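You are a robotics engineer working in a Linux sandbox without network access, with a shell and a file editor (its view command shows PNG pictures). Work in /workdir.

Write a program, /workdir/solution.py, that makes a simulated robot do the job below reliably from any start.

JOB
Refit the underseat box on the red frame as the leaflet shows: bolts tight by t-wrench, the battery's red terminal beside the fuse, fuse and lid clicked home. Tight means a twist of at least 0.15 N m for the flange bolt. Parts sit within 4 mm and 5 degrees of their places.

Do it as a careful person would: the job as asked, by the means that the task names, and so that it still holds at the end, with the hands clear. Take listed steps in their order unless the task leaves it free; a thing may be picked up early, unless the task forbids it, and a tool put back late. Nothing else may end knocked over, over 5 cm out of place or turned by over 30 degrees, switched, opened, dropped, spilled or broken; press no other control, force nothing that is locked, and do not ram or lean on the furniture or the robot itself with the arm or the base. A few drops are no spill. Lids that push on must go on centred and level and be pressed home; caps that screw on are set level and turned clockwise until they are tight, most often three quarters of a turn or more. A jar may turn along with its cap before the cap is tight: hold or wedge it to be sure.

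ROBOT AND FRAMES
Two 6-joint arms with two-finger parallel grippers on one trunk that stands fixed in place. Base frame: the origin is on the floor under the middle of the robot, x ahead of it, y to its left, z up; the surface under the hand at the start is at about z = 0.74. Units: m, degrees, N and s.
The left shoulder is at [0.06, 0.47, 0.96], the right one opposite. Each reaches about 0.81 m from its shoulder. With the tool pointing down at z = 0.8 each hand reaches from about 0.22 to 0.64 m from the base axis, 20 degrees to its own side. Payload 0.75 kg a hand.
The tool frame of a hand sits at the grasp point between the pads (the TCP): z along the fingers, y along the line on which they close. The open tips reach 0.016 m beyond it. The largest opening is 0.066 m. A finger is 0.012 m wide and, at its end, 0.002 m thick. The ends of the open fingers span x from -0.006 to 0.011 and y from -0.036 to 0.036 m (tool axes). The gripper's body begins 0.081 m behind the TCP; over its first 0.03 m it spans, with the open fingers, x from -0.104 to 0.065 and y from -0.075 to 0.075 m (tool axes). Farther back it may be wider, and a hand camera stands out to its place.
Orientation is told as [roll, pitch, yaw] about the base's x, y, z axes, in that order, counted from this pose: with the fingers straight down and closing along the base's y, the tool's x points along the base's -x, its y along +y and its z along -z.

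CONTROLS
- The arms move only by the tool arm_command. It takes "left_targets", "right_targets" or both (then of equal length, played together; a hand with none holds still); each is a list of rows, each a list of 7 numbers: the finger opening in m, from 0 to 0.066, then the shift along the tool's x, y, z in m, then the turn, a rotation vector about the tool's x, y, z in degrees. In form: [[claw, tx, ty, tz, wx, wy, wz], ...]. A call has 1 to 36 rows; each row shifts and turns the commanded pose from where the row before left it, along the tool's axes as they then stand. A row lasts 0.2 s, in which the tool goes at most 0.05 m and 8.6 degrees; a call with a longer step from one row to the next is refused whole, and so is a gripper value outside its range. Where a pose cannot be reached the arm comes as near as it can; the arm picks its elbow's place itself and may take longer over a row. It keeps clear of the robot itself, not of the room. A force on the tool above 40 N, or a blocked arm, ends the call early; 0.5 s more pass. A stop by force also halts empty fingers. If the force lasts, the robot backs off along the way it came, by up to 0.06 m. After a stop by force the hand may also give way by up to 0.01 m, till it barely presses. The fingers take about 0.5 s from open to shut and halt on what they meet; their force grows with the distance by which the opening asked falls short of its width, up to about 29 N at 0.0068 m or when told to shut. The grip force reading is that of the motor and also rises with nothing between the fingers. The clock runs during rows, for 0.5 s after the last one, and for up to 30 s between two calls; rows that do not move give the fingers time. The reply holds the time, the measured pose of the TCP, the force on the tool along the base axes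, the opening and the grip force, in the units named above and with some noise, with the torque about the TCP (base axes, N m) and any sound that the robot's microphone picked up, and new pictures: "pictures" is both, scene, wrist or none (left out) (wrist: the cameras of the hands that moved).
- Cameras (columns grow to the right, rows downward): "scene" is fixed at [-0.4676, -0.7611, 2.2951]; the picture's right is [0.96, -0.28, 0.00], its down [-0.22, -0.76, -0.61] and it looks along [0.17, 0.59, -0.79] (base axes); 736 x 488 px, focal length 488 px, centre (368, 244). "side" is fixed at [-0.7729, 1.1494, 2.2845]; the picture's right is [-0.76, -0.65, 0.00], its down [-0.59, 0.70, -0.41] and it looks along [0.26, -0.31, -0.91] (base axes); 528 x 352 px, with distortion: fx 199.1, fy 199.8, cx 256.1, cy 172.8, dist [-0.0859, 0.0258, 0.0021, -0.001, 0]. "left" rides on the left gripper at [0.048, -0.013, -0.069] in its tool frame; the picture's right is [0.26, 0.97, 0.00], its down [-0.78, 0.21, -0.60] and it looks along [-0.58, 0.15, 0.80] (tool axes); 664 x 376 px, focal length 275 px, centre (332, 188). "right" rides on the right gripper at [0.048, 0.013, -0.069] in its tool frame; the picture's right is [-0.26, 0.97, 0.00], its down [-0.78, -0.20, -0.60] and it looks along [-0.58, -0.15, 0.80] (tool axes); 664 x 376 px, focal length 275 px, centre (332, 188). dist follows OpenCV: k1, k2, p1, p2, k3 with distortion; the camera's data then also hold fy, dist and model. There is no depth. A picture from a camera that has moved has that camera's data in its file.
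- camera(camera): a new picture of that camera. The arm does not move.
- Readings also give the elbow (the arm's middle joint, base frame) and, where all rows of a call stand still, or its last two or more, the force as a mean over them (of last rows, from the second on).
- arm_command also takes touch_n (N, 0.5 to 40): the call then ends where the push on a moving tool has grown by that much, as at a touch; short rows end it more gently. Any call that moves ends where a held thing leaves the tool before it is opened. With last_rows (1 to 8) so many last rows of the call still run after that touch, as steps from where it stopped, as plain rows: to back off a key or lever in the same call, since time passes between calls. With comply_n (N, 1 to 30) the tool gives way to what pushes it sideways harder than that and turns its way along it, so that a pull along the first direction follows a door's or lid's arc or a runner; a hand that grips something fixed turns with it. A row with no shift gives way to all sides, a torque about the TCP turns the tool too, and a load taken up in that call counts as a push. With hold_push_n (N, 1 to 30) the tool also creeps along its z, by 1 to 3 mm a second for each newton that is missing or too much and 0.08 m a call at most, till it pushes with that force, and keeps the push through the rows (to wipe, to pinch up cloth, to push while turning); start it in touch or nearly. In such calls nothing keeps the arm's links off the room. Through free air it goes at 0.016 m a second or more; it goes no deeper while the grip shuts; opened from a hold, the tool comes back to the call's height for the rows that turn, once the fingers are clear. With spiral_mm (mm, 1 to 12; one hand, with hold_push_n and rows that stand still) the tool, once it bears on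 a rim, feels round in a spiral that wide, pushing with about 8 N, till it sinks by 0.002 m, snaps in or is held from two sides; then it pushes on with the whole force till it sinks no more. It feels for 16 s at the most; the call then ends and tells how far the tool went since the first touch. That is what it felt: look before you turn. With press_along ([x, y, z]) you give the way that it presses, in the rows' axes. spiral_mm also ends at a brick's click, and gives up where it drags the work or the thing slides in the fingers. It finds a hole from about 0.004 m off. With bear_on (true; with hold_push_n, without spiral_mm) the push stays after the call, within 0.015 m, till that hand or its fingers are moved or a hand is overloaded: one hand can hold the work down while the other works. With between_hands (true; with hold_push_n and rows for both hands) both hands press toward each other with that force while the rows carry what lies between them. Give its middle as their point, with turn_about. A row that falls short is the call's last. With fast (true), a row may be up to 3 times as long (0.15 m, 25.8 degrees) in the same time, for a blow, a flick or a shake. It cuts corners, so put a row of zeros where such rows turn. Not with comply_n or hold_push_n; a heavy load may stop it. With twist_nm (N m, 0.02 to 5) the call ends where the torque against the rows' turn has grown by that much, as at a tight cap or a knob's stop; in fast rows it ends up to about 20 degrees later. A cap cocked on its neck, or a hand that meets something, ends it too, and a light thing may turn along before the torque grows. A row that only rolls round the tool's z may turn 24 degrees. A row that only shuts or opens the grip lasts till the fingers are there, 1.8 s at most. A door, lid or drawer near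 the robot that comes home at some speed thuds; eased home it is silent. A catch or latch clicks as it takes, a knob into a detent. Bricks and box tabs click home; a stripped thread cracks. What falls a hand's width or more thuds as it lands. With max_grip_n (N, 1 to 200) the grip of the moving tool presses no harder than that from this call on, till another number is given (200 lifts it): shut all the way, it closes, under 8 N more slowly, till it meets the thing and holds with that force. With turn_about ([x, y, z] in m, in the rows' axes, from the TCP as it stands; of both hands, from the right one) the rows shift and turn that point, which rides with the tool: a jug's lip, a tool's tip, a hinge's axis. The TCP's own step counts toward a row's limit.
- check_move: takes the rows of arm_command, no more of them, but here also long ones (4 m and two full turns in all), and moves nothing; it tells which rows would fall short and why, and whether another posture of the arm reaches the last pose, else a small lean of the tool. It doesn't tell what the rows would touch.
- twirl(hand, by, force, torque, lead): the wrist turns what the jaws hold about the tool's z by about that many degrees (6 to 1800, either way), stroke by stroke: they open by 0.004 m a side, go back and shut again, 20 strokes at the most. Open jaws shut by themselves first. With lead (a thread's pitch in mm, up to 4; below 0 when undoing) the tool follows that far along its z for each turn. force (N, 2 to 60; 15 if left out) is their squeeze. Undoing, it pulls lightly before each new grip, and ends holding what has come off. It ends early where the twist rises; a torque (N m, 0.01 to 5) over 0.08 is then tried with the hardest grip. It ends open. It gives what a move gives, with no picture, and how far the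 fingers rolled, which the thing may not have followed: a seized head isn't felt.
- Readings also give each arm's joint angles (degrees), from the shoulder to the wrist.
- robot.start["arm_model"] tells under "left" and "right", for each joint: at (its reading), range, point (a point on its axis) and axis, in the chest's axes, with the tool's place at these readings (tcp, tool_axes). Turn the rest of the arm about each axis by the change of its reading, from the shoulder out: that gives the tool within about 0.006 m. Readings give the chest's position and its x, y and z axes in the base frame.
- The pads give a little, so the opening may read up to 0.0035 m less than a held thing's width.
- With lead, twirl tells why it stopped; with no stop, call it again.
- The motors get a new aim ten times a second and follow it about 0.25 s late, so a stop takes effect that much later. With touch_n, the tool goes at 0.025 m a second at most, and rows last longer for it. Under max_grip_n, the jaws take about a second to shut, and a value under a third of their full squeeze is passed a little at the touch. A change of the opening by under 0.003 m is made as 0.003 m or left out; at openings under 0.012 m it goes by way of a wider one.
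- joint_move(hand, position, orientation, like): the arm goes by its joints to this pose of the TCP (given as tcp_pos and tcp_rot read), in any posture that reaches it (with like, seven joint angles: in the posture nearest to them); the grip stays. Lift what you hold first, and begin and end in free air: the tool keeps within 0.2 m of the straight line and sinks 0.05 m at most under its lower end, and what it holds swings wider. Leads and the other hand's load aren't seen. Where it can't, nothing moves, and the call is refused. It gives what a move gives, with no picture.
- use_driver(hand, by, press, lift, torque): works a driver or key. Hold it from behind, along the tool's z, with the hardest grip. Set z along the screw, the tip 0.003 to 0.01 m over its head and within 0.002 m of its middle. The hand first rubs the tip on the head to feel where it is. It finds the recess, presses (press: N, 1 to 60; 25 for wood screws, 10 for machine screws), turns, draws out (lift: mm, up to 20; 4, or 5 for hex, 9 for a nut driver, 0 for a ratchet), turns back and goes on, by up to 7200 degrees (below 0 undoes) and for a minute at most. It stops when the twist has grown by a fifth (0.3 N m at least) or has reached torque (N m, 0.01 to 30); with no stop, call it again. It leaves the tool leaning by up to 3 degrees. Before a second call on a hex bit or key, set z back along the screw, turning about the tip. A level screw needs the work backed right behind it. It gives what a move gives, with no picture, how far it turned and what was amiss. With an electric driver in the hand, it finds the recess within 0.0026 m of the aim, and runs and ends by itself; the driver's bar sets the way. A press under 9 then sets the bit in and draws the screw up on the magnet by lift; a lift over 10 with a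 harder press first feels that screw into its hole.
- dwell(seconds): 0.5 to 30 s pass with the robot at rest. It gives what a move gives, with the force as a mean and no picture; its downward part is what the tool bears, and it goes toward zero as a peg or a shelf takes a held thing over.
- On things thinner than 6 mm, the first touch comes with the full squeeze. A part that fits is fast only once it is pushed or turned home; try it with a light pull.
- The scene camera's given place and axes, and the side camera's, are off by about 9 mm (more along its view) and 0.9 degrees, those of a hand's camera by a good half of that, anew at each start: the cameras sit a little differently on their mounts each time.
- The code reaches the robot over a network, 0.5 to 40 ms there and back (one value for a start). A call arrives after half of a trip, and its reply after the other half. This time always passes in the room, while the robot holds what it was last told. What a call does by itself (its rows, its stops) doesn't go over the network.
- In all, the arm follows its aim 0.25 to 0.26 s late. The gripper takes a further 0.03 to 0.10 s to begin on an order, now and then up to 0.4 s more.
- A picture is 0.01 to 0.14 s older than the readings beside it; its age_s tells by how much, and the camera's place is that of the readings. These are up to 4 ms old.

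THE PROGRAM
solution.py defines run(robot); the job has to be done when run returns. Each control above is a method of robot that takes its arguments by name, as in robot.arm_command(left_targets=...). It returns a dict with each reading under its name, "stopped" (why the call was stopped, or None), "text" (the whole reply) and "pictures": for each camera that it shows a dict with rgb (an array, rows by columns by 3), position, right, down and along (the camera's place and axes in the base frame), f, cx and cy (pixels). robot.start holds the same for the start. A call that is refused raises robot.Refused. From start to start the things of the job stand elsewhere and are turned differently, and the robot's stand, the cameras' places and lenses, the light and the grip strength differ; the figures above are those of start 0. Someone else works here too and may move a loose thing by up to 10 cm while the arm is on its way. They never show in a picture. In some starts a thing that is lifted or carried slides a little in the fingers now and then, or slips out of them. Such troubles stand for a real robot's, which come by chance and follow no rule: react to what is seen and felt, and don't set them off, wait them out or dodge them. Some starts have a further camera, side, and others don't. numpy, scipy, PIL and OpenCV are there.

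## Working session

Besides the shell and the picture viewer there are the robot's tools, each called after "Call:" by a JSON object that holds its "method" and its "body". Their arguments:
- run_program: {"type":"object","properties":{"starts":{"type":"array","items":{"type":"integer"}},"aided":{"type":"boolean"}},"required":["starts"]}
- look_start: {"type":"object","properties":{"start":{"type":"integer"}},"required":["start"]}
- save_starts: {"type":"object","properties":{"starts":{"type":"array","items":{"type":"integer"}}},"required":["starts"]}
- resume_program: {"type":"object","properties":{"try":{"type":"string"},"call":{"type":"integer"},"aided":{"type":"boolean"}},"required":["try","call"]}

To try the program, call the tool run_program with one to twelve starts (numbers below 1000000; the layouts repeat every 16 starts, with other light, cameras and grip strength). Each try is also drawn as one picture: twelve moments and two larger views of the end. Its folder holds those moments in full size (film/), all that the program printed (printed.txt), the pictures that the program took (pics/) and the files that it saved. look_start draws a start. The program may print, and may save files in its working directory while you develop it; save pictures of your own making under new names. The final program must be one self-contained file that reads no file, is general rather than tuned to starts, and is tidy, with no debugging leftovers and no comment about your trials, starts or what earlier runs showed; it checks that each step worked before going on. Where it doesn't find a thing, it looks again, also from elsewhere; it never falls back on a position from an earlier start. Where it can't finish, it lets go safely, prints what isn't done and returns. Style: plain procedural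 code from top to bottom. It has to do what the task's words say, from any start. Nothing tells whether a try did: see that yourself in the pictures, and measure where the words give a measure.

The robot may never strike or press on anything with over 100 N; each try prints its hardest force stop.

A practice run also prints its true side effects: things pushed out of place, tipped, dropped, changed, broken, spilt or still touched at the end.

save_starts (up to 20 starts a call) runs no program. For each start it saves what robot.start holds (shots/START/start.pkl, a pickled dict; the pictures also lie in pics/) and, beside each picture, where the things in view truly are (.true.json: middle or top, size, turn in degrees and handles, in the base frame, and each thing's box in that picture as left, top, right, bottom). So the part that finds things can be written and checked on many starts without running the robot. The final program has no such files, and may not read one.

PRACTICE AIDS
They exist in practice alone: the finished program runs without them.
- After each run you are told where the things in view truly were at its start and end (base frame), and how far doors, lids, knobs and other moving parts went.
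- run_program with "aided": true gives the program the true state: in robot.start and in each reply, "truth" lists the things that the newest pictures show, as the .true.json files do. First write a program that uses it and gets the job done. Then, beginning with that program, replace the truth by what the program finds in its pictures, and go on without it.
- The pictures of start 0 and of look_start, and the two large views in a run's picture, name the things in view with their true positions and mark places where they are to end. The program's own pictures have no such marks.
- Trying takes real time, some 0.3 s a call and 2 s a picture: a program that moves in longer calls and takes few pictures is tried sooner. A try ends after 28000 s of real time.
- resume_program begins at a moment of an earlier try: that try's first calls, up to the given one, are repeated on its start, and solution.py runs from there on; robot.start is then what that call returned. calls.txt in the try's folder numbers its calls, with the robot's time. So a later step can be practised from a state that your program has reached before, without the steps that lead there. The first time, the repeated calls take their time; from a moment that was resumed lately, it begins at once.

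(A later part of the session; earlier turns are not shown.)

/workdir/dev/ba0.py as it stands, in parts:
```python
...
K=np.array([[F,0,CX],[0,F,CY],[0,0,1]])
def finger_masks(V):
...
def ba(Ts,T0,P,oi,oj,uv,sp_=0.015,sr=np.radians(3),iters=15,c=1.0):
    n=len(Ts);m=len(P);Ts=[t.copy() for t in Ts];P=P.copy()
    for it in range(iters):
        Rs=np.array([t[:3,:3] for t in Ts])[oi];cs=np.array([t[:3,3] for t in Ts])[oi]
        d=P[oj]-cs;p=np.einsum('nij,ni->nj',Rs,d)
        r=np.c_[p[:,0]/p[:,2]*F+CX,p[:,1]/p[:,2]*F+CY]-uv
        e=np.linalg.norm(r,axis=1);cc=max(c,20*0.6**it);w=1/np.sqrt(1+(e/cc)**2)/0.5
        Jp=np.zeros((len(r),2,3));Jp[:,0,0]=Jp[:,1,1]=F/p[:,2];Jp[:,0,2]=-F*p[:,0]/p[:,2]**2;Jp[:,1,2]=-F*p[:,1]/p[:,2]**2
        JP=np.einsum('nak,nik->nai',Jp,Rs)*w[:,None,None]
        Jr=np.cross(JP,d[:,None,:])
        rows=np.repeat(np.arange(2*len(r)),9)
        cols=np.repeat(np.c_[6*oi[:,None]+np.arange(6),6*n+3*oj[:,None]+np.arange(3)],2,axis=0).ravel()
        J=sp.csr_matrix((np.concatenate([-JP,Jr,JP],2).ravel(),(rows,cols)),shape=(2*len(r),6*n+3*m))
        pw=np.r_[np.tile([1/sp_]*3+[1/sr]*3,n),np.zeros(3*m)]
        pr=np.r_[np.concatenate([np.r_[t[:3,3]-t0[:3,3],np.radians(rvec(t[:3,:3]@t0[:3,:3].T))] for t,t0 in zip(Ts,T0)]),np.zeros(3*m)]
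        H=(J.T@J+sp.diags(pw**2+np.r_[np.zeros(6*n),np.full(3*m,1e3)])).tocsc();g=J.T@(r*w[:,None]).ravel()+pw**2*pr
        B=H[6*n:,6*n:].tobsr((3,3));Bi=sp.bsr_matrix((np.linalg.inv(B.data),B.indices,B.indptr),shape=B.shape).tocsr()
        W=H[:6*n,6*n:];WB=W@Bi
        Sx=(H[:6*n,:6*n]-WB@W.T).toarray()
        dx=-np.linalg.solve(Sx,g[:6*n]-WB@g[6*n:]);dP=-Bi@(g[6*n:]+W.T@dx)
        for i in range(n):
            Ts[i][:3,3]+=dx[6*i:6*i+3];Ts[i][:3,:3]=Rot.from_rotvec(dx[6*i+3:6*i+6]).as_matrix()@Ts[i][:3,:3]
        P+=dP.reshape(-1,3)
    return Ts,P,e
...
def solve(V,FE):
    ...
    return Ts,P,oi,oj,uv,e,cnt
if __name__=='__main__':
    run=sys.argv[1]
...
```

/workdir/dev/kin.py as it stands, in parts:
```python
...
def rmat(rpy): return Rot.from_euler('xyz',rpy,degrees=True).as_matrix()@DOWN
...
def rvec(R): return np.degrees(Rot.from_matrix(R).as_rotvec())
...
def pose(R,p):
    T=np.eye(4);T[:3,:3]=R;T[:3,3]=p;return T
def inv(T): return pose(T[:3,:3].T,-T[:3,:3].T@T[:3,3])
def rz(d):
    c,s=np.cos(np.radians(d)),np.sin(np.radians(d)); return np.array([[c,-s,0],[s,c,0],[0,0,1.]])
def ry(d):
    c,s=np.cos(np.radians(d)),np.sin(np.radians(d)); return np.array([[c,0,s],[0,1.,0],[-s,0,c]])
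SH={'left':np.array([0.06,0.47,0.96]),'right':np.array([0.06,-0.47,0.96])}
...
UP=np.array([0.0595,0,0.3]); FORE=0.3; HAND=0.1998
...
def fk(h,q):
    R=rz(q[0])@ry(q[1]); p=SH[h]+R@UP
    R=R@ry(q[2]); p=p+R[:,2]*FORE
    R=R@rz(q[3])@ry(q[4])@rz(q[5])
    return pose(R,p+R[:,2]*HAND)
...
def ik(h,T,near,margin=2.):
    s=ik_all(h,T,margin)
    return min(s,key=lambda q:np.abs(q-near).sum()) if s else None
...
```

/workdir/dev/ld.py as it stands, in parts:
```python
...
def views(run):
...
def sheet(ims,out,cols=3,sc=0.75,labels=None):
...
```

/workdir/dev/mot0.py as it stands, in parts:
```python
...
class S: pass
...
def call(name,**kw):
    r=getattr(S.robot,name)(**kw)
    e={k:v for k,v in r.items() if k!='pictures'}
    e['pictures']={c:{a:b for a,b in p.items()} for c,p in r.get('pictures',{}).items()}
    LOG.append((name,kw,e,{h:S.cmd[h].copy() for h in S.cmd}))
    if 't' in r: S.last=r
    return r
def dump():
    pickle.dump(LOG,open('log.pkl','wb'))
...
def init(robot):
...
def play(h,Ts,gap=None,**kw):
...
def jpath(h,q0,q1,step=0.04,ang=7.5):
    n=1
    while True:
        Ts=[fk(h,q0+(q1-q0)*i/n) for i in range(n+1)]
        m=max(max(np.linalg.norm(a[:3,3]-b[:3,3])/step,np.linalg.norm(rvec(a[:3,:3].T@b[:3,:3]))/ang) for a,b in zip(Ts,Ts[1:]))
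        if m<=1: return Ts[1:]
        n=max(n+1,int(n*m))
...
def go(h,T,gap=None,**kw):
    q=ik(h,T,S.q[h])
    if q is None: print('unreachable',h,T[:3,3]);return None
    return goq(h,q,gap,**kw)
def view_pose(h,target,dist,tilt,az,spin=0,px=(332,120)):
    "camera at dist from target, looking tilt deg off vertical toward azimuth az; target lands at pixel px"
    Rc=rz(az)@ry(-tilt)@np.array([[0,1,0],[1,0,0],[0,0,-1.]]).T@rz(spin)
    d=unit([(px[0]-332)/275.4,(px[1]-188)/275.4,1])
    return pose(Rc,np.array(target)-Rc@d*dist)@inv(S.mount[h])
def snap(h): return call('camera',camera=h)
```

```bash
cd /workdir/dev; cat > fit0.py <<'E'
from ld import *
from scipy.optimize import least_squares
V,(Ts,P,oi,oj,uv,e,cnt)=pickle.load(open('/workdir/tmp/ba_004_start0.pkl','rb'))
tb=P[(abs(P[:,2]-0.742)<0.008)]
print(np.histogram(P[:,2],np.arange(0.72,0.78,0.002)))
def ex(v): return pose(Rot.from_rotvec(np.radians(v[3:])).as_matrix(),v[:3]/1000)
def chain(h,q):
    R=rz(q[0]);ax=[Z,R[:,1]];pt=[SH[h],SH[h]]
    R=R@ry(q[1]);p=SH[h]+R@UP;ax.append(R[:,1]);pt.append(p)
    R=R@ry(q[2]);w=p+R[:,2]*FORE;ax.append(R[:,2]);pt.append(w)
    R=R@rz(q[3]);ax.append(R[:,1]);pt.append(w)
    R=R@ry(q[4]);ax.append(R[:,2]);pt.append(w)
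    R=R@rz(q[5])
    return np.array(ax),np.array(pt),R,p,w
def grav(h,q):
    ax,pt,R,el,w=chain(h,q)
    ms=[(0.8,SH[h]+0.7*(el-SH[h]),1),(0.35,el+0.35*(w-el),2),(0.45,el+0.85*(w-el),3),(0.85,w+R@np.array([0.0,0,0.07]),5)]
    return np.array([sum(ax[j]@np.cross(c-pt[j],[0,0,-9.81*m]) for m,c,k in ms if k>=j) for j in range(6)])
for h in('left','right'):
    I=[i for i,v in enumerate(V) if v['h']==h and cnt[i]>60]
    M0=inv(V[I[0]]['tcp'])@V[I[0]]['T']
    qs=[ik(h,V[i]['T']@inv(M0),V[i]['q'],0) for i in I]
    qc=[ik(h,V[i]['cmd'],V[i]['q'],0) for i in I]
    G=[grav(h,q) for q in qs]
    for name,use in dict(mount=[0],base=[0,1],off=[0,1,2],grav=[0,1,2,3],sgn=[0,1,2,3,4],lin=[0,1,2,3,5],all=[0,1,2,3,4,5],nobase=[0,2,3,4]).items():
        m=np.repeat([k in use for k in range(7)],6)
        def res(x,full=False):
            x=(x*m).reshape(7,6);r=[]
            for i,q,g,c in zip(I,qs,G,qc):
                T=pose(np.eye(3),SH[h])@ex(x[1])@pose(np.eye(3),-SH[h])@fk(h,q+x[2]+x[3]*g+x[4]*np.clip((q-c)/0.3,-1,1)+x[5]*(q-np.array([0,20,70,0,90,0]))/100)@ex(x[0])@M0
                r.append(np.r_[(T-Ts[i])[:3,3]*1000,rvec(T[:3,:3]@Ts[i][:3,:3].T)*5])
            return np.array(r) if full else np.r_[np.ravel(r),x.ravel()*0.1]
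        s=least_squares(res,np.zeros(42));r=res(s.x,True)
        print(h,name,'rms mm',r[:,:3].std(0).round(2),'deg',(r[:,3:].std(0)/5).round(3))
        if name in('grav','all','nobase'):print(s.x.reshape(7,6)[use].round(2))
E
time python3 fit0.py
```

```text
(array([  0,   0,   0,   0,   0,   1,   2,   3,   7,   3,  13,  20, 201, 306, 321, 280, 187, 195, 254, 163,  69,  49,  25,  26,  43,   8,   3,   3,   4,   3]), array([0.72 , 0.722, 0.724, 0.726, 0.728, 0.73 , 0.732, 0.734, 0.736, 0.738, 0.74 , 0.742, 0.744, 0.746, 0.748, 0.75 , 0.752, 0.754, 0.756, 0.758, 0.76 , 0.762, 0.764, 0.766, 0.768, 0.77 , 0.772,
       0.774, 0.776, 0.778, 0.78 ]))
left mount rms mm [1.77 1.66 1.74] deg [0.443 0.528 0.27 ]
left base rms mm [1.3  1.65 2.35] deg [0.287 0.406 0.277]
left off rms mm [1.09 1.05 0.7 ] deg [0.073 0.069 0.074]
left grav rms mm [1.07 1.03 0.64] deg [0.082 0.077 0.065]
[[-2.81 -4.62  1.51 -0.28 -0.12 -0.47]
 [-0.04  2.21 -2.11  0.08 -0.17 -0.08]
 [-0.08 -0.88 -1.3  -1.2  -0.46 -0.46]
 [-0.    0.    0.38 -0.24 -0.4   0.  ]]
left sgn rms mm [0.75 0.72 0.52] deg [0.117 0.086 0.068]
left lin rms mm [0.57 0.65 0.43] deg [0.072 0.087 0.106]
left all rms mm [0.49 0.47 0.37] deg [0.091 0.074 0.08 ]
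[[-2.86 -4.71 -0.15 -0.29 -0.13 -0.42]
 [-1.17  1.28 -2.67  0.08  0.12 -0.06]
 [-0.07 -0.03 -0.3  -1.15 -0.75 -0.42]
 [ 0.   -0.15  0.19 -1.19 -1.08 -0.  ]
 [-0.01  0.01  0.03  0.21 -0.   -0.05]
 [-0.36  0.3  -1.31 -0.61 -1.27 -0.06]]
left nobase rms mm [1.3  0.85 0.69] deg [0.079 0.087 0.051]
[[-3.13 -4.67  2.75 -0.3  -0.12 -0.37]
 [ 0.02 -1.16 -1.27 -1.11 -0.65 -0.38]
 [ 0.    0.01  0.46 -0.13 -0.29  0.  ]
 [-0.04 -0.01  0.05  0.18  0.04  0.02]]
right mount rms mm [2.47 1.86 1.65] deg [0.668 0.778 0.375]
right base rms mm [1.83 1.99 3.15] deg [0.405 0.365 0.38 ]
right off rms mm [1.08 1.   0.81] deg [0.128 0.203 0.093]
right grav rms mm [1.07 0.97 0.74] deg [0.136 0.209 0.087]
[[-8.9  -4.41  1.7   0.2  -0.47  0.11]
 [ 0.43  7.04 -3.81 -0.35 -0.26 -0.58]
 [-0.59 -1.26  2.99  2.48  1.04  0.11]
 [-0.   -0.01 -0.62  0.2   0.32  0.  ]]
right sgn rms mm [1.   0.85 0.71] deg [0.135 0.214 0.071]
right lin rms mm [1.   0.76 0.79] deg [0.124 0.194 0.084]
right all rms mm [0.98 0.74 0.76] deg [0.125 0.196 0.076]
[[-8.95 -4.47  1.68  0.2  -0.44  0.11]
 [-0.99  6.24 -1.83 -0.25 -0.28 -0.44]
 [-0.44 -0.31  0.13  2.39  0.85  0.11]
 [ 0.   -0.08  0.05 -1.79 -0.21  0.  ]
 [-0.02  0.04 -0.06  0.04 -0.01 -0.01]
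 [-0.68 -0.03 -0.96 -1.84 -0.55 -0.  ]]
right nobase rms mm [1.68 1.   0.92] deg [0.14  0.235 0.136]
[[-9.49 -3.88  2.56  0.2  -0.46  0.45]
 [-0.45 -0.37 -2.29  1.91  1.3   0.45]
 [ 0.    0.02  0.36 -0.15 -0.65  0.  ]
 [-0.22  0.04  0.15  0.15  0.14  0.02]]
real	0m16.413s
user	0m26.708s
sys	0m0.139s
```

```bash
cd /workdir/dev; cat > kba.py <<'E'
from ld import *
import scipy.sparse as sp, cv2
def ex(v): return pose(Rot.from_rotvec(np.radians(v[3:])).as_matrix(),v[:3]/1000)
def chain(h,q):
    R=rz(q[0]);ax=[Z,R[:,1]];pt=[SH[h],SH[h]]
    R=R@ry(q[1]);p=SH[h]+R@UP;ax.append(R[:,1]);pt.append(p)
    R=R@ry(q[2]);w=p+R[:,2]*FORE;ax.append(R[:,2]);pt.append(w)
    R=R@rz(q[3]);ax.append(R[:,1]);pt.append(w)
    R=R@ry(q[4]);ax.append(R[:,2]);pt.append(w)
    R=R@rz(q[5])
    return np.array(ax),np.array(pt),R,p,w
def grav(h,q):
    ax,pt,R,el,w=chain(h,q)
    ms=[(0.8,SH[h]+0.7*(el-SH[h]),1),(0.35,el+0.35*(w-el),2),(0.45,el+0.85*(w-el),3),(0.85,w+R@np.array([0.0,0,0.07]),5)]
    return np.array([sum(ax[j]@np.cross(c-pt[j],[0,0,-9.81*m]) for m,c,k in ms if k>=j) for j in range(6)])
NP=48
def model(v,x):
    x=x.reshape(-1,6);h=v['h'];q=v['qs']
    return pose(np.eye(3),SH[h])@ex(x[1])@pose(np.eye(3),-SH[h])@fk(h,q+x[2]+x[3]*v['g']+x[4]*v['s']+x[5]*v['f1']+x[6]*v['f2']+x[7]*v['f3'])@ex(x[0])@v['M0']
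def dT(A,B): return np.r_[(A-B)[:3,3],Rot.from_matrix(A[:3,:3]@B[:3,:3].T).as_rotvec()]
def kba(V,Ts,P,oi,oj,uv,flat,sig,isig,sp_=0.0005,sr=np.radians(0.1),iters=8,th=None):
    n=len(Ts);m=len(P);Ts=[t.copy() for t in Ts];P=P.copy()
    hi=np.array([v['h']=='right' for v in V]).astype(int)
    th=np.zeros((2,NP)) if th is None else th.copy();kk=np.zeros((2,4));N=6*n+8+2*NP
    for it in range(iters):
        Rs=np.array([t[:3,:3] for t in Ts])[oi];cs=np.array([t[:3,3] for t in Ts])[oi];k=kk[hi[oi]]
        d=P[oj]-cs;p=np.einsum('nij,ni->nj',Rs,d);xy=p[:,:2]/p[:,2:];r2=(xy**2).sum(1,keepdims=True)
        F=275.4
        r=xy*(F+k[:,:1]+F*k[:,3:]*r2)+[331.5,187.5]+k[:,1:3]-uv
        e=np.linalg.norm(r,axis=1);w=1/np.sqrt(1+(e/0.7)**2)/0.4
        Jp=np.zeros((len(r),2,3));Jp[:,0,0]=Jp[:,1,1]=F/p[:,2];Jp[:,:,2]=-F*xy/p[:,2:]
        JP=np.einsum('nak,nik->nai',Jp,Rs);Jr=np.cross(JP,d[:,None,:])
        Jk=np.zeros((len(r),2,4));Jk[:,:,0]=xy;Jk[:,0,1]=1;Jk[:,1,2]=1;Jk[:,:,3]=F*xy*r2
        rows=np.repeat(np.arange(2*len(r)),13)
        cols=np.repeat(np.c_[6*oi[:,None]+np.arange(6),6*n+4*hi[oi][:,None]+np.arange(4),N+3*oj[:,None]+np.arange(3)],2,axis=0).ravel()
        J=sp.csr_matrix(((np.concatenate([-JP,Jr,Jk,JP],2)*w[:,None,None]).ravel(),(rows,cols)),shape=(2*len(r),N+3*m))
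        dz=P[:,2]-0.74;wz=flat/0.0005**2/(1+(dz/max(0.001,0.01*0.5**it))**2)
        pw=np.full((m,3),1e3);pw[:,2]+=wz;gz=np.zeros((m,3));gz[:,2]=wz*dz
        H=(J.T@J+sp.diags(np.r_[np.zeros(N),pw.ravel()])).tocsc();g=J.T@(r*w[:,None]).ravel()+np.r_[np.zeros(N),gz.ravel()]
        B=H[N:,N:].tobsr((3,3));Bi=sp.bsr_matrix((np.linalg.inv(B.data),B.indices,B.indptr),shape=B.shape).tocsr()
        W=H[:N,N:];WB=W@Bi
        Sx=(H[:N,:N]-WB@W.T).toarray();gx=g[:N]-WB@g[N:]
        wv=np.r_[[1/sp_]*3,[1/sr]*3];dev=[]
        for i,v in enumerate(V):
            x=th[hi[i]];M=model(v,x);A=np.zeros((6,N));A[:,6*i:6*i+6]=np.eye(6);o=6*n+8+NP*hi[i]
            for a in np.where(sig>0)[0]:
                y=x.copy();y[a]+=0.01;A[:,o+a]=-dT(model(v,y),M)/0.01
            rr=dT(Ts[i],M);dev.append(rr);A*=wv[:,None];Sx+=A.T@A;gx+=A.T@(rr*wv)
        s=np.maximum(np.r_[isig,isig,sig,sig],1e-6);ii=np.arange(6*n,N)
        Sx[ii,ii]+=1/s**2;gx[ii]+=np.r_[kk.ravel(),th.ravel()]/s**2
        dx=-np.linalg.solve(Sx,gx);dP=-Bi@(g[N:]+W.T@dx)
        for i in range(n):
            Ts[i][:3,3]+=dx[6*i:6*i+3];Ts[i][:3,:3]=Rot.from_rotvec(dx[6*i+3:6*i+6]).as_matrix()@Ts[i][:3,:3]
        P+=dP.reshape(-1,3);kk+=dx[6*n:6*n+8].reshape(2,4);th+=dx[6*n+8:].reshape(2,NP)
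    dev=np.array(dev);sd=np.sqrt(np.diag(np.linalg.inv(Sx)))[6*n+8:].reshape(2,-1,6)
    for a in (0,1):
        if (hi==a).any(): print(' dev mm',(dev[hi==a,:3].std(0)*1000).round(2),'deg',np.degrees(dev[hi==a,3:].std(0)).round(3),'intr',kk[a])
    print(' med',np.median(e).round(3),'flat',np.median(np.abs(P[flat>0,2]-0.74)).round(5))
    return Ts,P,th,kk,dev,sd
def prep(V):
    M0={}
    for h in('left','right'):
        Ms=[inv(v['tcp'])@v['T'] for v in V if v['h']==h]
        if Ms: M0[h]=pose(Rot.from_matrix([m[:3,:3] for m in Ms]).mean().as_matrix(),np.mean([m[:3,3] for m in Ms],0))
    for v in V:
        h=v['h'];v['M0']=M0[h];v['qs']=ik(h,v['T']@inv(M0[h]),v['q'],-5);v['g']=grav(h,v['qs'])
        v['s']=np.clip((v['qs']-ik(h,v['cmd'],v['q'],-5))/0.3,-1,1);v['f1']=np.tanh(v['g']/0.03)
        v['f2']=np.sin(np.radians(v['qs']));v['f3']=np.cos(np.radians(v['qs']))
def blue(V,P,oi,oj,uv):
    sc=np.zeros(len(P));n=np.zeros(len(P))
    for i,v in enumerate(V):
        im=cv2.GaussianBlur(v['rgb'].astype(np.float32),(0,0),1.5)
        b=cv2.erode(((im[...,2]-im[...,0])/(im.sum(2)+10)),np.ones((9,9)))
        s=oi==i;u=uv[s].round().astype(int);np.add.at(sc,oj[s],b[u[:,1],u[:,0]]>0.0);np.add.at(n,oj[s],1)
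    return (sc>0.6*n)*1.0
if __name__=='__main__':
    V,(Ts,P,oi,oj,uv,e,cnt)=pickle.load(open('/workdir/tmp/ba_004_start0.pkl','rb'))
    ok=e<2;oi,oj,uv=oi[ok],oj[ok],uv[ok]
    prep(V);flat=blue(V,P,oi,oj,uv);print(flat.sum())
    def sg(**k):
        d=dict(m=[5,5,5,.7,.7,.7],b=[0]*6,o=[1]*6,g=[0]*6,s=[0]*6,f1=[0]*6,f2=[0]*6,f3=[0]*6);d.update(k);return np.ravel(list(d.values())).astype(float)
    for name,sig,isig in [('off',sg(),[0]*4),('grav',sg(g=[1]*6),[0]*4),('grav+intr',sg(g=[1]*6),[3,3,3,.02]),('grav+intr+base',sg(g=[1]*6,b=[3,3,3,.5,.5,.5]),[3,3,3,.02]),('grav+intr+s+f1',sg(g=[1]*6,s=[.3]*6,f1=[.3]*6),[3,3,3,.02])]:
        print(name)
        R=kba(V,Ts,P,oi,oj,uv,flat,sig,np.array(isig,float))
        use=sig.reshape(-1,6).any(1)
        print(np.c_[R[2][0].reshape(-1,6)[use],R[2][1].reshape(-1,6)[use]].round(2))
        pickle.dump((V,R,oi,oj,uv,flat),open(f'/workdir/tmp/kba_{name}.pkl','wb'))
E
export OMP_NUM_THREADS=1 OPENBLAS_NUM_THREADS=1; time python3 kba.py
```

```text
923.0
off
 dev mm [0.21 0.23 0.24] deg [0.046 0.036 0.042] intr [-0.  0. -0.  0.]
 dev mm [0.19 0.24 0.28] deg [0.053 0.033 0.062] intr [ 0.  0. -0. -0.]
 med 0.349 flat 0.00012
[[-2.2  -4.89  0.98 -0.29 -0.12 -0.26 -7.88 -4.72  1.58  0.16 -0.55  0.04]
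 [ 0.04 -0.06  0.02 -1.21 -0.71 -0.53 -1.2  -0.2   0.09  2.34  0.83  0.08]]
grav
 dev mm [0.21 0.22 0.23] deg [0.038 0.035 0.042] intr [-0.  0. -0.  0.]
 dev mm [0.19 0.22 0.27] deg [0.051 0.036 0.064] intr [ 0.  0. -0. -0.]
 med 0.35 flat 0.00012
[[-2.16 -4.89  1.18 -0.29 -0.1  -0.26 -7.89 -4.7   1.87  0.16 -0.54  0.04]
 [ 0.04 -0.05  0.03 -1.21 -0.69 -0.53 -1.2  -0.17 -0.12  2.34  0.85  0.08]
 [ 0.   -0.   -0.01  0.3   0.09  0.    0.   -0.01  0.05  0.25  0.06  0.  ]]
grav+intr
 dev mm [0.21 0.21 0.23] deg [0.039 0.034 0.043] intr [-0.2957  0.0763 -0.2364  0.    ]
 dev mm [0.19 0.22 0.27] deg [0.05  0.035 0.064] intr [-0.0924  0.24   -0.1868 -0.0003]
 med 0.35 flat 0.00012
[[-2.23 -4.78  1.62 -0.28 -0.07 -0.26 -7.92 -4.48  2.14  0.15 -0.53  0.04]
 [ 0.04 -0.06 -0.03 -1.21 -0.69 -0.53 -1.18 -0.18 -0.09  2.33  0.86  0.09]
 [ 0.   -0.    0.01  0.34  0.07  0.    0.   -0.01  0.04  0.26  0.07  0.  ]]
grav+intr+base
 dev mm [0.2  0.17 0.18] deg [0.023 0.03  0.031] intr [-0.2076  0.0807 -0.1889  0.0001]
 dev mm [0.17 0.19 0.25] deg [0.047 0.029 0.059] intr [ 0.0382  0.2118 -0.2846 -0.0001]
 med 0.35 flat 0.00012
[[-2.18 -4.85  1.17 -0.28 -0.08 -0.27 -7.86 -4.35  2.24  0.15 -0.5   0.06]
 [-1.14  1.48  0.19 -0.1   0.23  0.02  0.7  -0.67  1.34  0.09  0.1  -0.19]
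 [ 0.07 -0.23 -0.17 -1.11 -0.67 -0.56 -0.78 -0.07 -0.27  2.27  0.81  0.13]
 [ 0.    0.    0.04  0.11  0.06  0.    0.   -0.01  0.07  0.22  0.07  0.  ]]
grav+intr+s+f1
 dev mm [0.21 0.22 0.22] deg [0.033 0.034 0.043] intr [-0.3391  0.0778 -0.259   0.    ]
 dev mm [0.18 0.22 0.26] deg [0.05  0.033 0.057] intr [-0.0807  0.2453 -0.1949 -0.0003]
 med 0.35 flat 0.00012
[[-2.25 -4.78  1.59 -0.28 -0.07 -0.26 -7.88 -4.45  1.93  0.14 -0.53  0.04]
 [ 0.04 -0.07  0.06 -1.21 -0.7  -0.53 -1.18 -0.18  0.15  2.33  0.84  0.09]
 [ 0.   -0.   -0.    0.24  0.12  0.    0.   -0.   -0.02  0.27  0.    0.  ]
 [-0.   -0.    0.01 -0.02  0.02  0.02  0.01  0.01  0.03 -0.01 -0.    0.04]
 [ 0.   -0.01  0.01  0.01 -0.01  0.    0.   -0.02  0.01 -0.01  0.01  0.  ]]
real	0m11.578s
user	0m10.879s
sys	0m0.503s
```

```bash
cd /workdir/dev
cat > ortho.py <<'E'
from ld import *
import cv2
from ba0 import K,project,on_plane,triang,rays
def warp(v,O,ex,ey,w,h,res,mask=None):
    "image of plane with centre O; ex = picture right, ey = picture down"
    W,H=int(w/res),int(h/res);T=v['Tt']
    A=np.c_[np.array(ex)*res,np.array(ey)*res,np.array(O)-np.array(ex)*res*(W-1)/2-np.array(ey)*res*(H-1)/2-T[:3,3]]
    Hm=K@T[:3,:3].T@A
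    im=cv2.warpPerspective(v['rgb'],Hm,(W,H),flags=cv2.INTER_CUBIC|cv2.WARP_INVERSE_MAP)
    m=cv2.warpPerspective(np.ones(v['rgb'].shape[:2],np.uint8) if mask is None else (1-mask).astype(np.uint8),Hm,(W,H),flags=cv2.INTER_NEAREST|cv2.WARP_INVERSE_MAP)
    uu,vv=np.meshgrid(np.arange(W),np.arange(H));dep=Hm[2,0]*uu+Hm[2,1]*vv+Hm[2,2]
    m[dep<0.02]=0
    return im,m,dep
def grid(im,res,step=0.01,c=(0,0),sg=(1,1)):
    im=im.copy();H,W=im.shape[:2]
    for ax,N in((0,W),(1,H)):
        for k in range(-200,200):
            u=int(round((k*step-c[ax])*sg[ax]/res+(N-1)/2))
            if not 0<=u<N: continue
            if ax==0: cv2.line(im,(u,0),(u,6),(0,255,255),1);cv2.line(im,(u,H-6),(u,H),(0,255,255),1)
            else: cv2.line(im,(0,u),(6,u),(0,255,255),1);cv2.line(im,(W-6,u),(W,u),(0,255,255),1)
            if k%2==0: cv2.putText(im,str(int(round(k*step*1000))),(u-10,18) if ax==0 else (8,u+4),0,0.35,(0,255,255),1)
    for i in range(-200,200):
        u=int(round((i*step-c[0])*sg[0]/res+(W-1)/2))
        if not 0<=u<W: continue
        for j in range(-200,200):
            w=int(round((j*step-c[1])*sg[1]/res+(H-1)/2))
            if 0<=w<H: im[w,u]=(0,255,0)
    return im
def mosaic(V,O,ex,ey,w,h,res,gamma=1,med=True):
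    ims=[];ms=[]
    for v in V:
        im,m,dep=warp(v,O,ex,ey,w,h,res,v.get('mask'))
        if m.sum()<50: continue
        ims.append(im);ms.append(m/np.maximum(dep,0.02)**4)
    acc=sum(i*m[...,None] for i,m in zip(ims,ms))/(sum(ms)[...,None]+1e-9)
    return (255*(acc/255)**gamma).astype(np.uint8)
def load0():
    from ba0 import finger_masks
    V,R,*_=pickle.load(open('/workdir/tmp/kba_off.pkl','rb'));M=finger_masks(V)
    for v,T in zip(V,R[0]): v['Tt']=T;v['mask']=M[v['h'],round(v['gap'],2)]
    return V
E
python3 - <<'E'
from ortho import *
V=load0()
ims=[]
for z in (0.75,0.84):
    O=[0.5,0.17,z]
    ims.append(grid(mosaic(V,O,-Y,-X,0.95,0.5,0.0007),0.0007,0.025,(O[1],O[0]),(-1,-1)))
sheet(ims,'/workdir/tmp/a.png',1,1)
E
```

```text
(no output)
```

View /workdir/tmp/a.png

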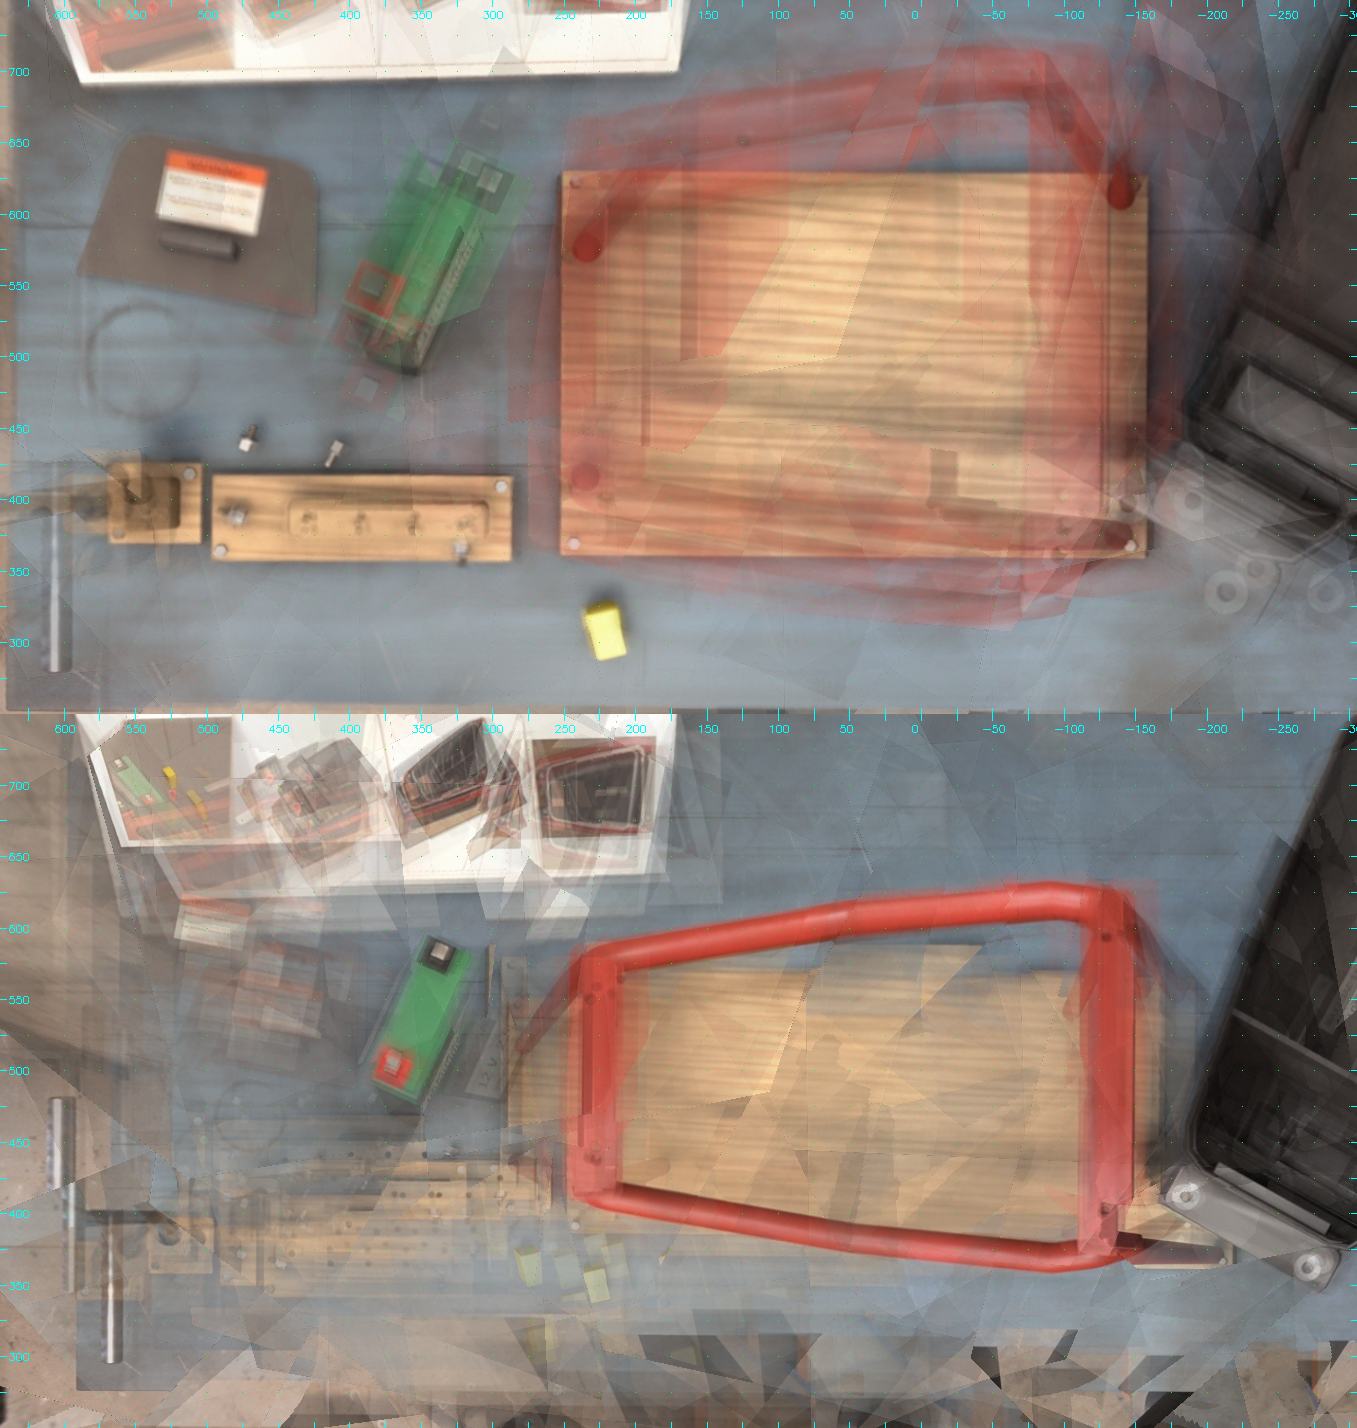

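```bash
cd /workdir
cat > dev/e2.py <<'E'
def run(robot):
    init(robot)
    rng=np.random.default_rng(1)
    t0=time.time()
    try:
        go('right',pose(rmat([0,0,0]),[0.35,-0.3,1.05]))
        go('left',pose(rmat([0,-45,-30]),[0.55,0.25,1.0]))
        h='left'
        def raw(q):
            play(h,jpath(h,S.q[h],q));S.q[h]=q
        q0=S.q[h].copy()
        for k in range(3): call('dwell',seconds=2)
        for sgn in (1,-1):
            for k in range(14): raw(S.q[h]+sgn*0.25*np.array([1,1,-1,1,1,1]))
            for k in range(2): call('dwell',seconds=2)
        for P in ([0.4,0.3,0.96,0,0,0],[0.62,0.2,0.98,0,-45,-20],[0.4,0.05,0.98,0,-60,-70],[0.55,0.3,1.0,30,-30,0]):
            go(h,pose(rmat(P[3:]),P[:3]));q0=S.q[h].copy()
            for k in range(14):
                q=q0+rng.uniform(-2.5,2.5,6)
                n=int(rng.integers(1,6));qa=S.q[h]
                play(h,[fk(h,qa+(q-qa)*(i+1)/n) for i in range(n)] if n>1 else jpath(h,qa,q));S.q[h]=q
        print('real',time.time()-t0);t0=time.time()
        for gap in (0.066,0.012):
          for rpy in ([0,0,-90],[0,0,0],[0,0,90]):
            go('left',pose(rmat(rpy),[0.36,0.12,0.97]),gap)
            for d,tl,az in ((0.3,75,90),(0.3,70,60)):
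                T=view_pose('right',[0.36,0.12,1.05],d,tl,az,0,(332,170))
                if go('right',T,0.066): snap('right')
        print('real',time.time()-t0)
    finally: dump()
E
cat dev/kin.py dev/mot0.py dev/e2.py > solution.py
```

```text
(no output)
```

Call:
{"method": "run_program", "body": {"starts": [0]}}

```text
start 0: the program ran to its end; ended at 159 s after 127 calls; force stops 0; side effects: none; picture: runs/005_start0/film.png
truly, at the start (base frame, m): underseat box middle [0.55, -0.319, 0.795], turned -29.0 degrees; slim battery middle [0.544, 0.352, 0.787], turned -114.0 degrees; flange bolt middle [0.442, 0.474, 0.747], turned -140.0 degrees; flange bolt middle [0.388, 0.484, 0.755], turned -108.0 degrees; flange bolt middle [0.429, 0.415, 0.747], turned 37.0 degrees; fuse block middle [0.307, 0.223, 0.748], turned -166.0 degrees; battery lid middle [0.597, 0.506, 0.749], turned 169.0 degrees; short t-wrench middle [0.395, 0.54, 0.83], turned 0.0 degrees; leaflet middle [0.794, 0.387, 0.873], turned -88.0 degrees
truly, at the end (base frame, m): underseat box middle [0.55, -0.319, 0.795], turned -29.0 degrees; slim battery middle [0.544, 0.352, 0.787], turned -114.0 degrees; flange bolt middle [0.442, 0.474, 0.747], turned -140.0 degrees; flange bolt middle [0.388, 0.484, 0.755], turned -108.0 degrees; flange bolt middle [0.429, 0.415, 0.747], turned 37.0 degrees; flange bolt middle [0.363, 0.324, 0.755], turned 79.0 degrees; fuse block middle [0.307, 0.223, 0.748], turned -166.0 degrees; battery lid middle [0.597, 0.506, 0.749], turned 169.0 degrees; short t-wrench middle [0.395, 0.54, 0.83], turned 0.0 degrees
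  0.5  0.5 -0.5 -0.7] F [5.4, 10.6, 5.4]
left t 128.2 p [0.36 0.12 0.97] err [ 0.5  0.8 -6.3] [ 1.3  0.2 -0.3] q [-49.  21.  78.   0.  81. -49.] dq [-0.2  0.9 -0.3  0.7  0.5  0.1] F [-4.2, 5.0, -4.9]
right t 129.7 p [ 0.36  -0.082  1.122] err [-1.4 -5.1  1.6] [ 0.2 -0.4 -0.6] q [ 41.   8.  76.  30.  71. -67.] dq [-0.2 -1.4  1.6 -0.1 -0.8 -0.1] F [-7.2, -5.7, -5.8]
right t 131.2 p [ 0.262 -0.049  1.14 ] err [-0.8  0.5 -3.1] [-0.1  0.3  0.3] q [66.  0. 81. -3. 66. -9.] dq [-0.   0.1  0.4  0.4 -0.3 -0.4] F [5.0, 10.3, 5.5]
left t 134.4 p [0.36 0.12 0.97] err [ 0.8  0.3 -4.9] [ 1.2  0.1 -0.4] q [ -49.   21.   78.    0.   81. -139.] dq [-0.2  0.9 -0.4  0.7  0.5  0.1] F [1.9, -0.3, -2.2]
right t 135.9 p [ 0.36  -0.082  1.122] err [ 0.4 -2.4  1. ] [ 0.2 -0.3 -0.6] q [ 41.   8.  76.  30.  71. -67.] dq [-0.1 -0.7  0.8 -0.2 -0.6  0.1] F [-7.6, -5.9, -4.8]
right t 137.5 p [ 0.262 -0.049  1.14 ] err [ 0.   1.2 -5. ] [-0.1  0.3  0.3] q [66.  0. 81. -3. 66. -9.] dq [-0.1  0.2  0.6  0.4 -0.6 -0.3] F [4.0, 9.4, 4.0]
left t 143.1 p [0.36 0.12 0.97] err [ 1.  -0.6 -4.4] [ 0.8 -0.  -0.1] q [-49.  21.  78.   0.  81.  41.] dq [-0.2  0.8 -0.4  0.5  0.3 -0.1] F [-1.1, 0.4, -1.5]
right t 144.6 p [ 0.36  -0.082  1.122] err [ 0.1 -4.4  0.8] [ 0.2 -0.5 -0.4] q [ 41.   8.  76.  30.  71. -67.] dq [-0.3 -1.   1.2 -0.  -0.7 -0.4] F [-8.1, -6.0, -5.9]
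right t 146.2 p [ 0.262 -0.049  1.14 ] err [-0.6  0.8 -3.5] [-0.3  0.3  0.5] q [66.  0. 81. -3. 66. -9.] dq [-0.1  0.2  0.2  0.6 -0.1 -0.7] F [5.4, 10.0, 5.4]
left t 149.3 p [0.36 0.12 0.97] err [ 1.   0.1 -4. ] [ 1.  -0.  -0.4] q [-49.  21.  78.   0.  81. -49.] dq [-0.2  0.8 -0.5  0.6  0.5  0.2] F [-2.5, 2.7, -2.3]
right t 151.1 p [ 0.36  -0.082  1.122] err [-0.1 -4.5  0.6] [ 0.3 -0.2 -0.2] q [ 41.   8.  76.  30.  71. -67.] dq [-0.4 -0.9  1.2  0.3 -0.5 -0.6] F [-7.0, -6.7, -4.9]
right t 152.8 p [ 0.262 -0.049  1.14 ] err [ 1.3  0.6 -4.1] [-0.3  0.1  0.3] q [66.  0. 81. -3. 66. -9.] dq [-0.2  0.3  0.3  0.4 -0.3 -0.7] F [4.2, 10.1, 4.9]
left t 156.0 p [0.36 0.12 0.97] err [ 1.4 -0.6 -3.4] [ 0.7 -0.1 -0.4] q [ -49.   21.   78.    0.   81. -139.] dq [-0.2  0.7 -0.5  0.5  0.2  0.2] F [-3.3, 3.9, -2.6]
right t 157.5 p [ 0.36  -0.082  1.122] err [ 0.2 -4.5  1. ] [ 0.2 -0.5 -0.2] q [ 41.   8.  76.  30.  71. -67.] dq [-0.4 -0.9  1.1  0.1 -0.5 -0.6] F [-8.3, -6.5, -5.3]
right t 159.1 p [ 0.262 -0.049  1.14 ] err [-0.3  1.1 -3.4] [-0.   0.2  0.5] q [66.  0. 81. -3. 66. -9.] dq [-0.   0.1  0.5  0.4 -0.5 -0.5] F [5.9, 9.8, 4.9]
real 13.478535413742065
```

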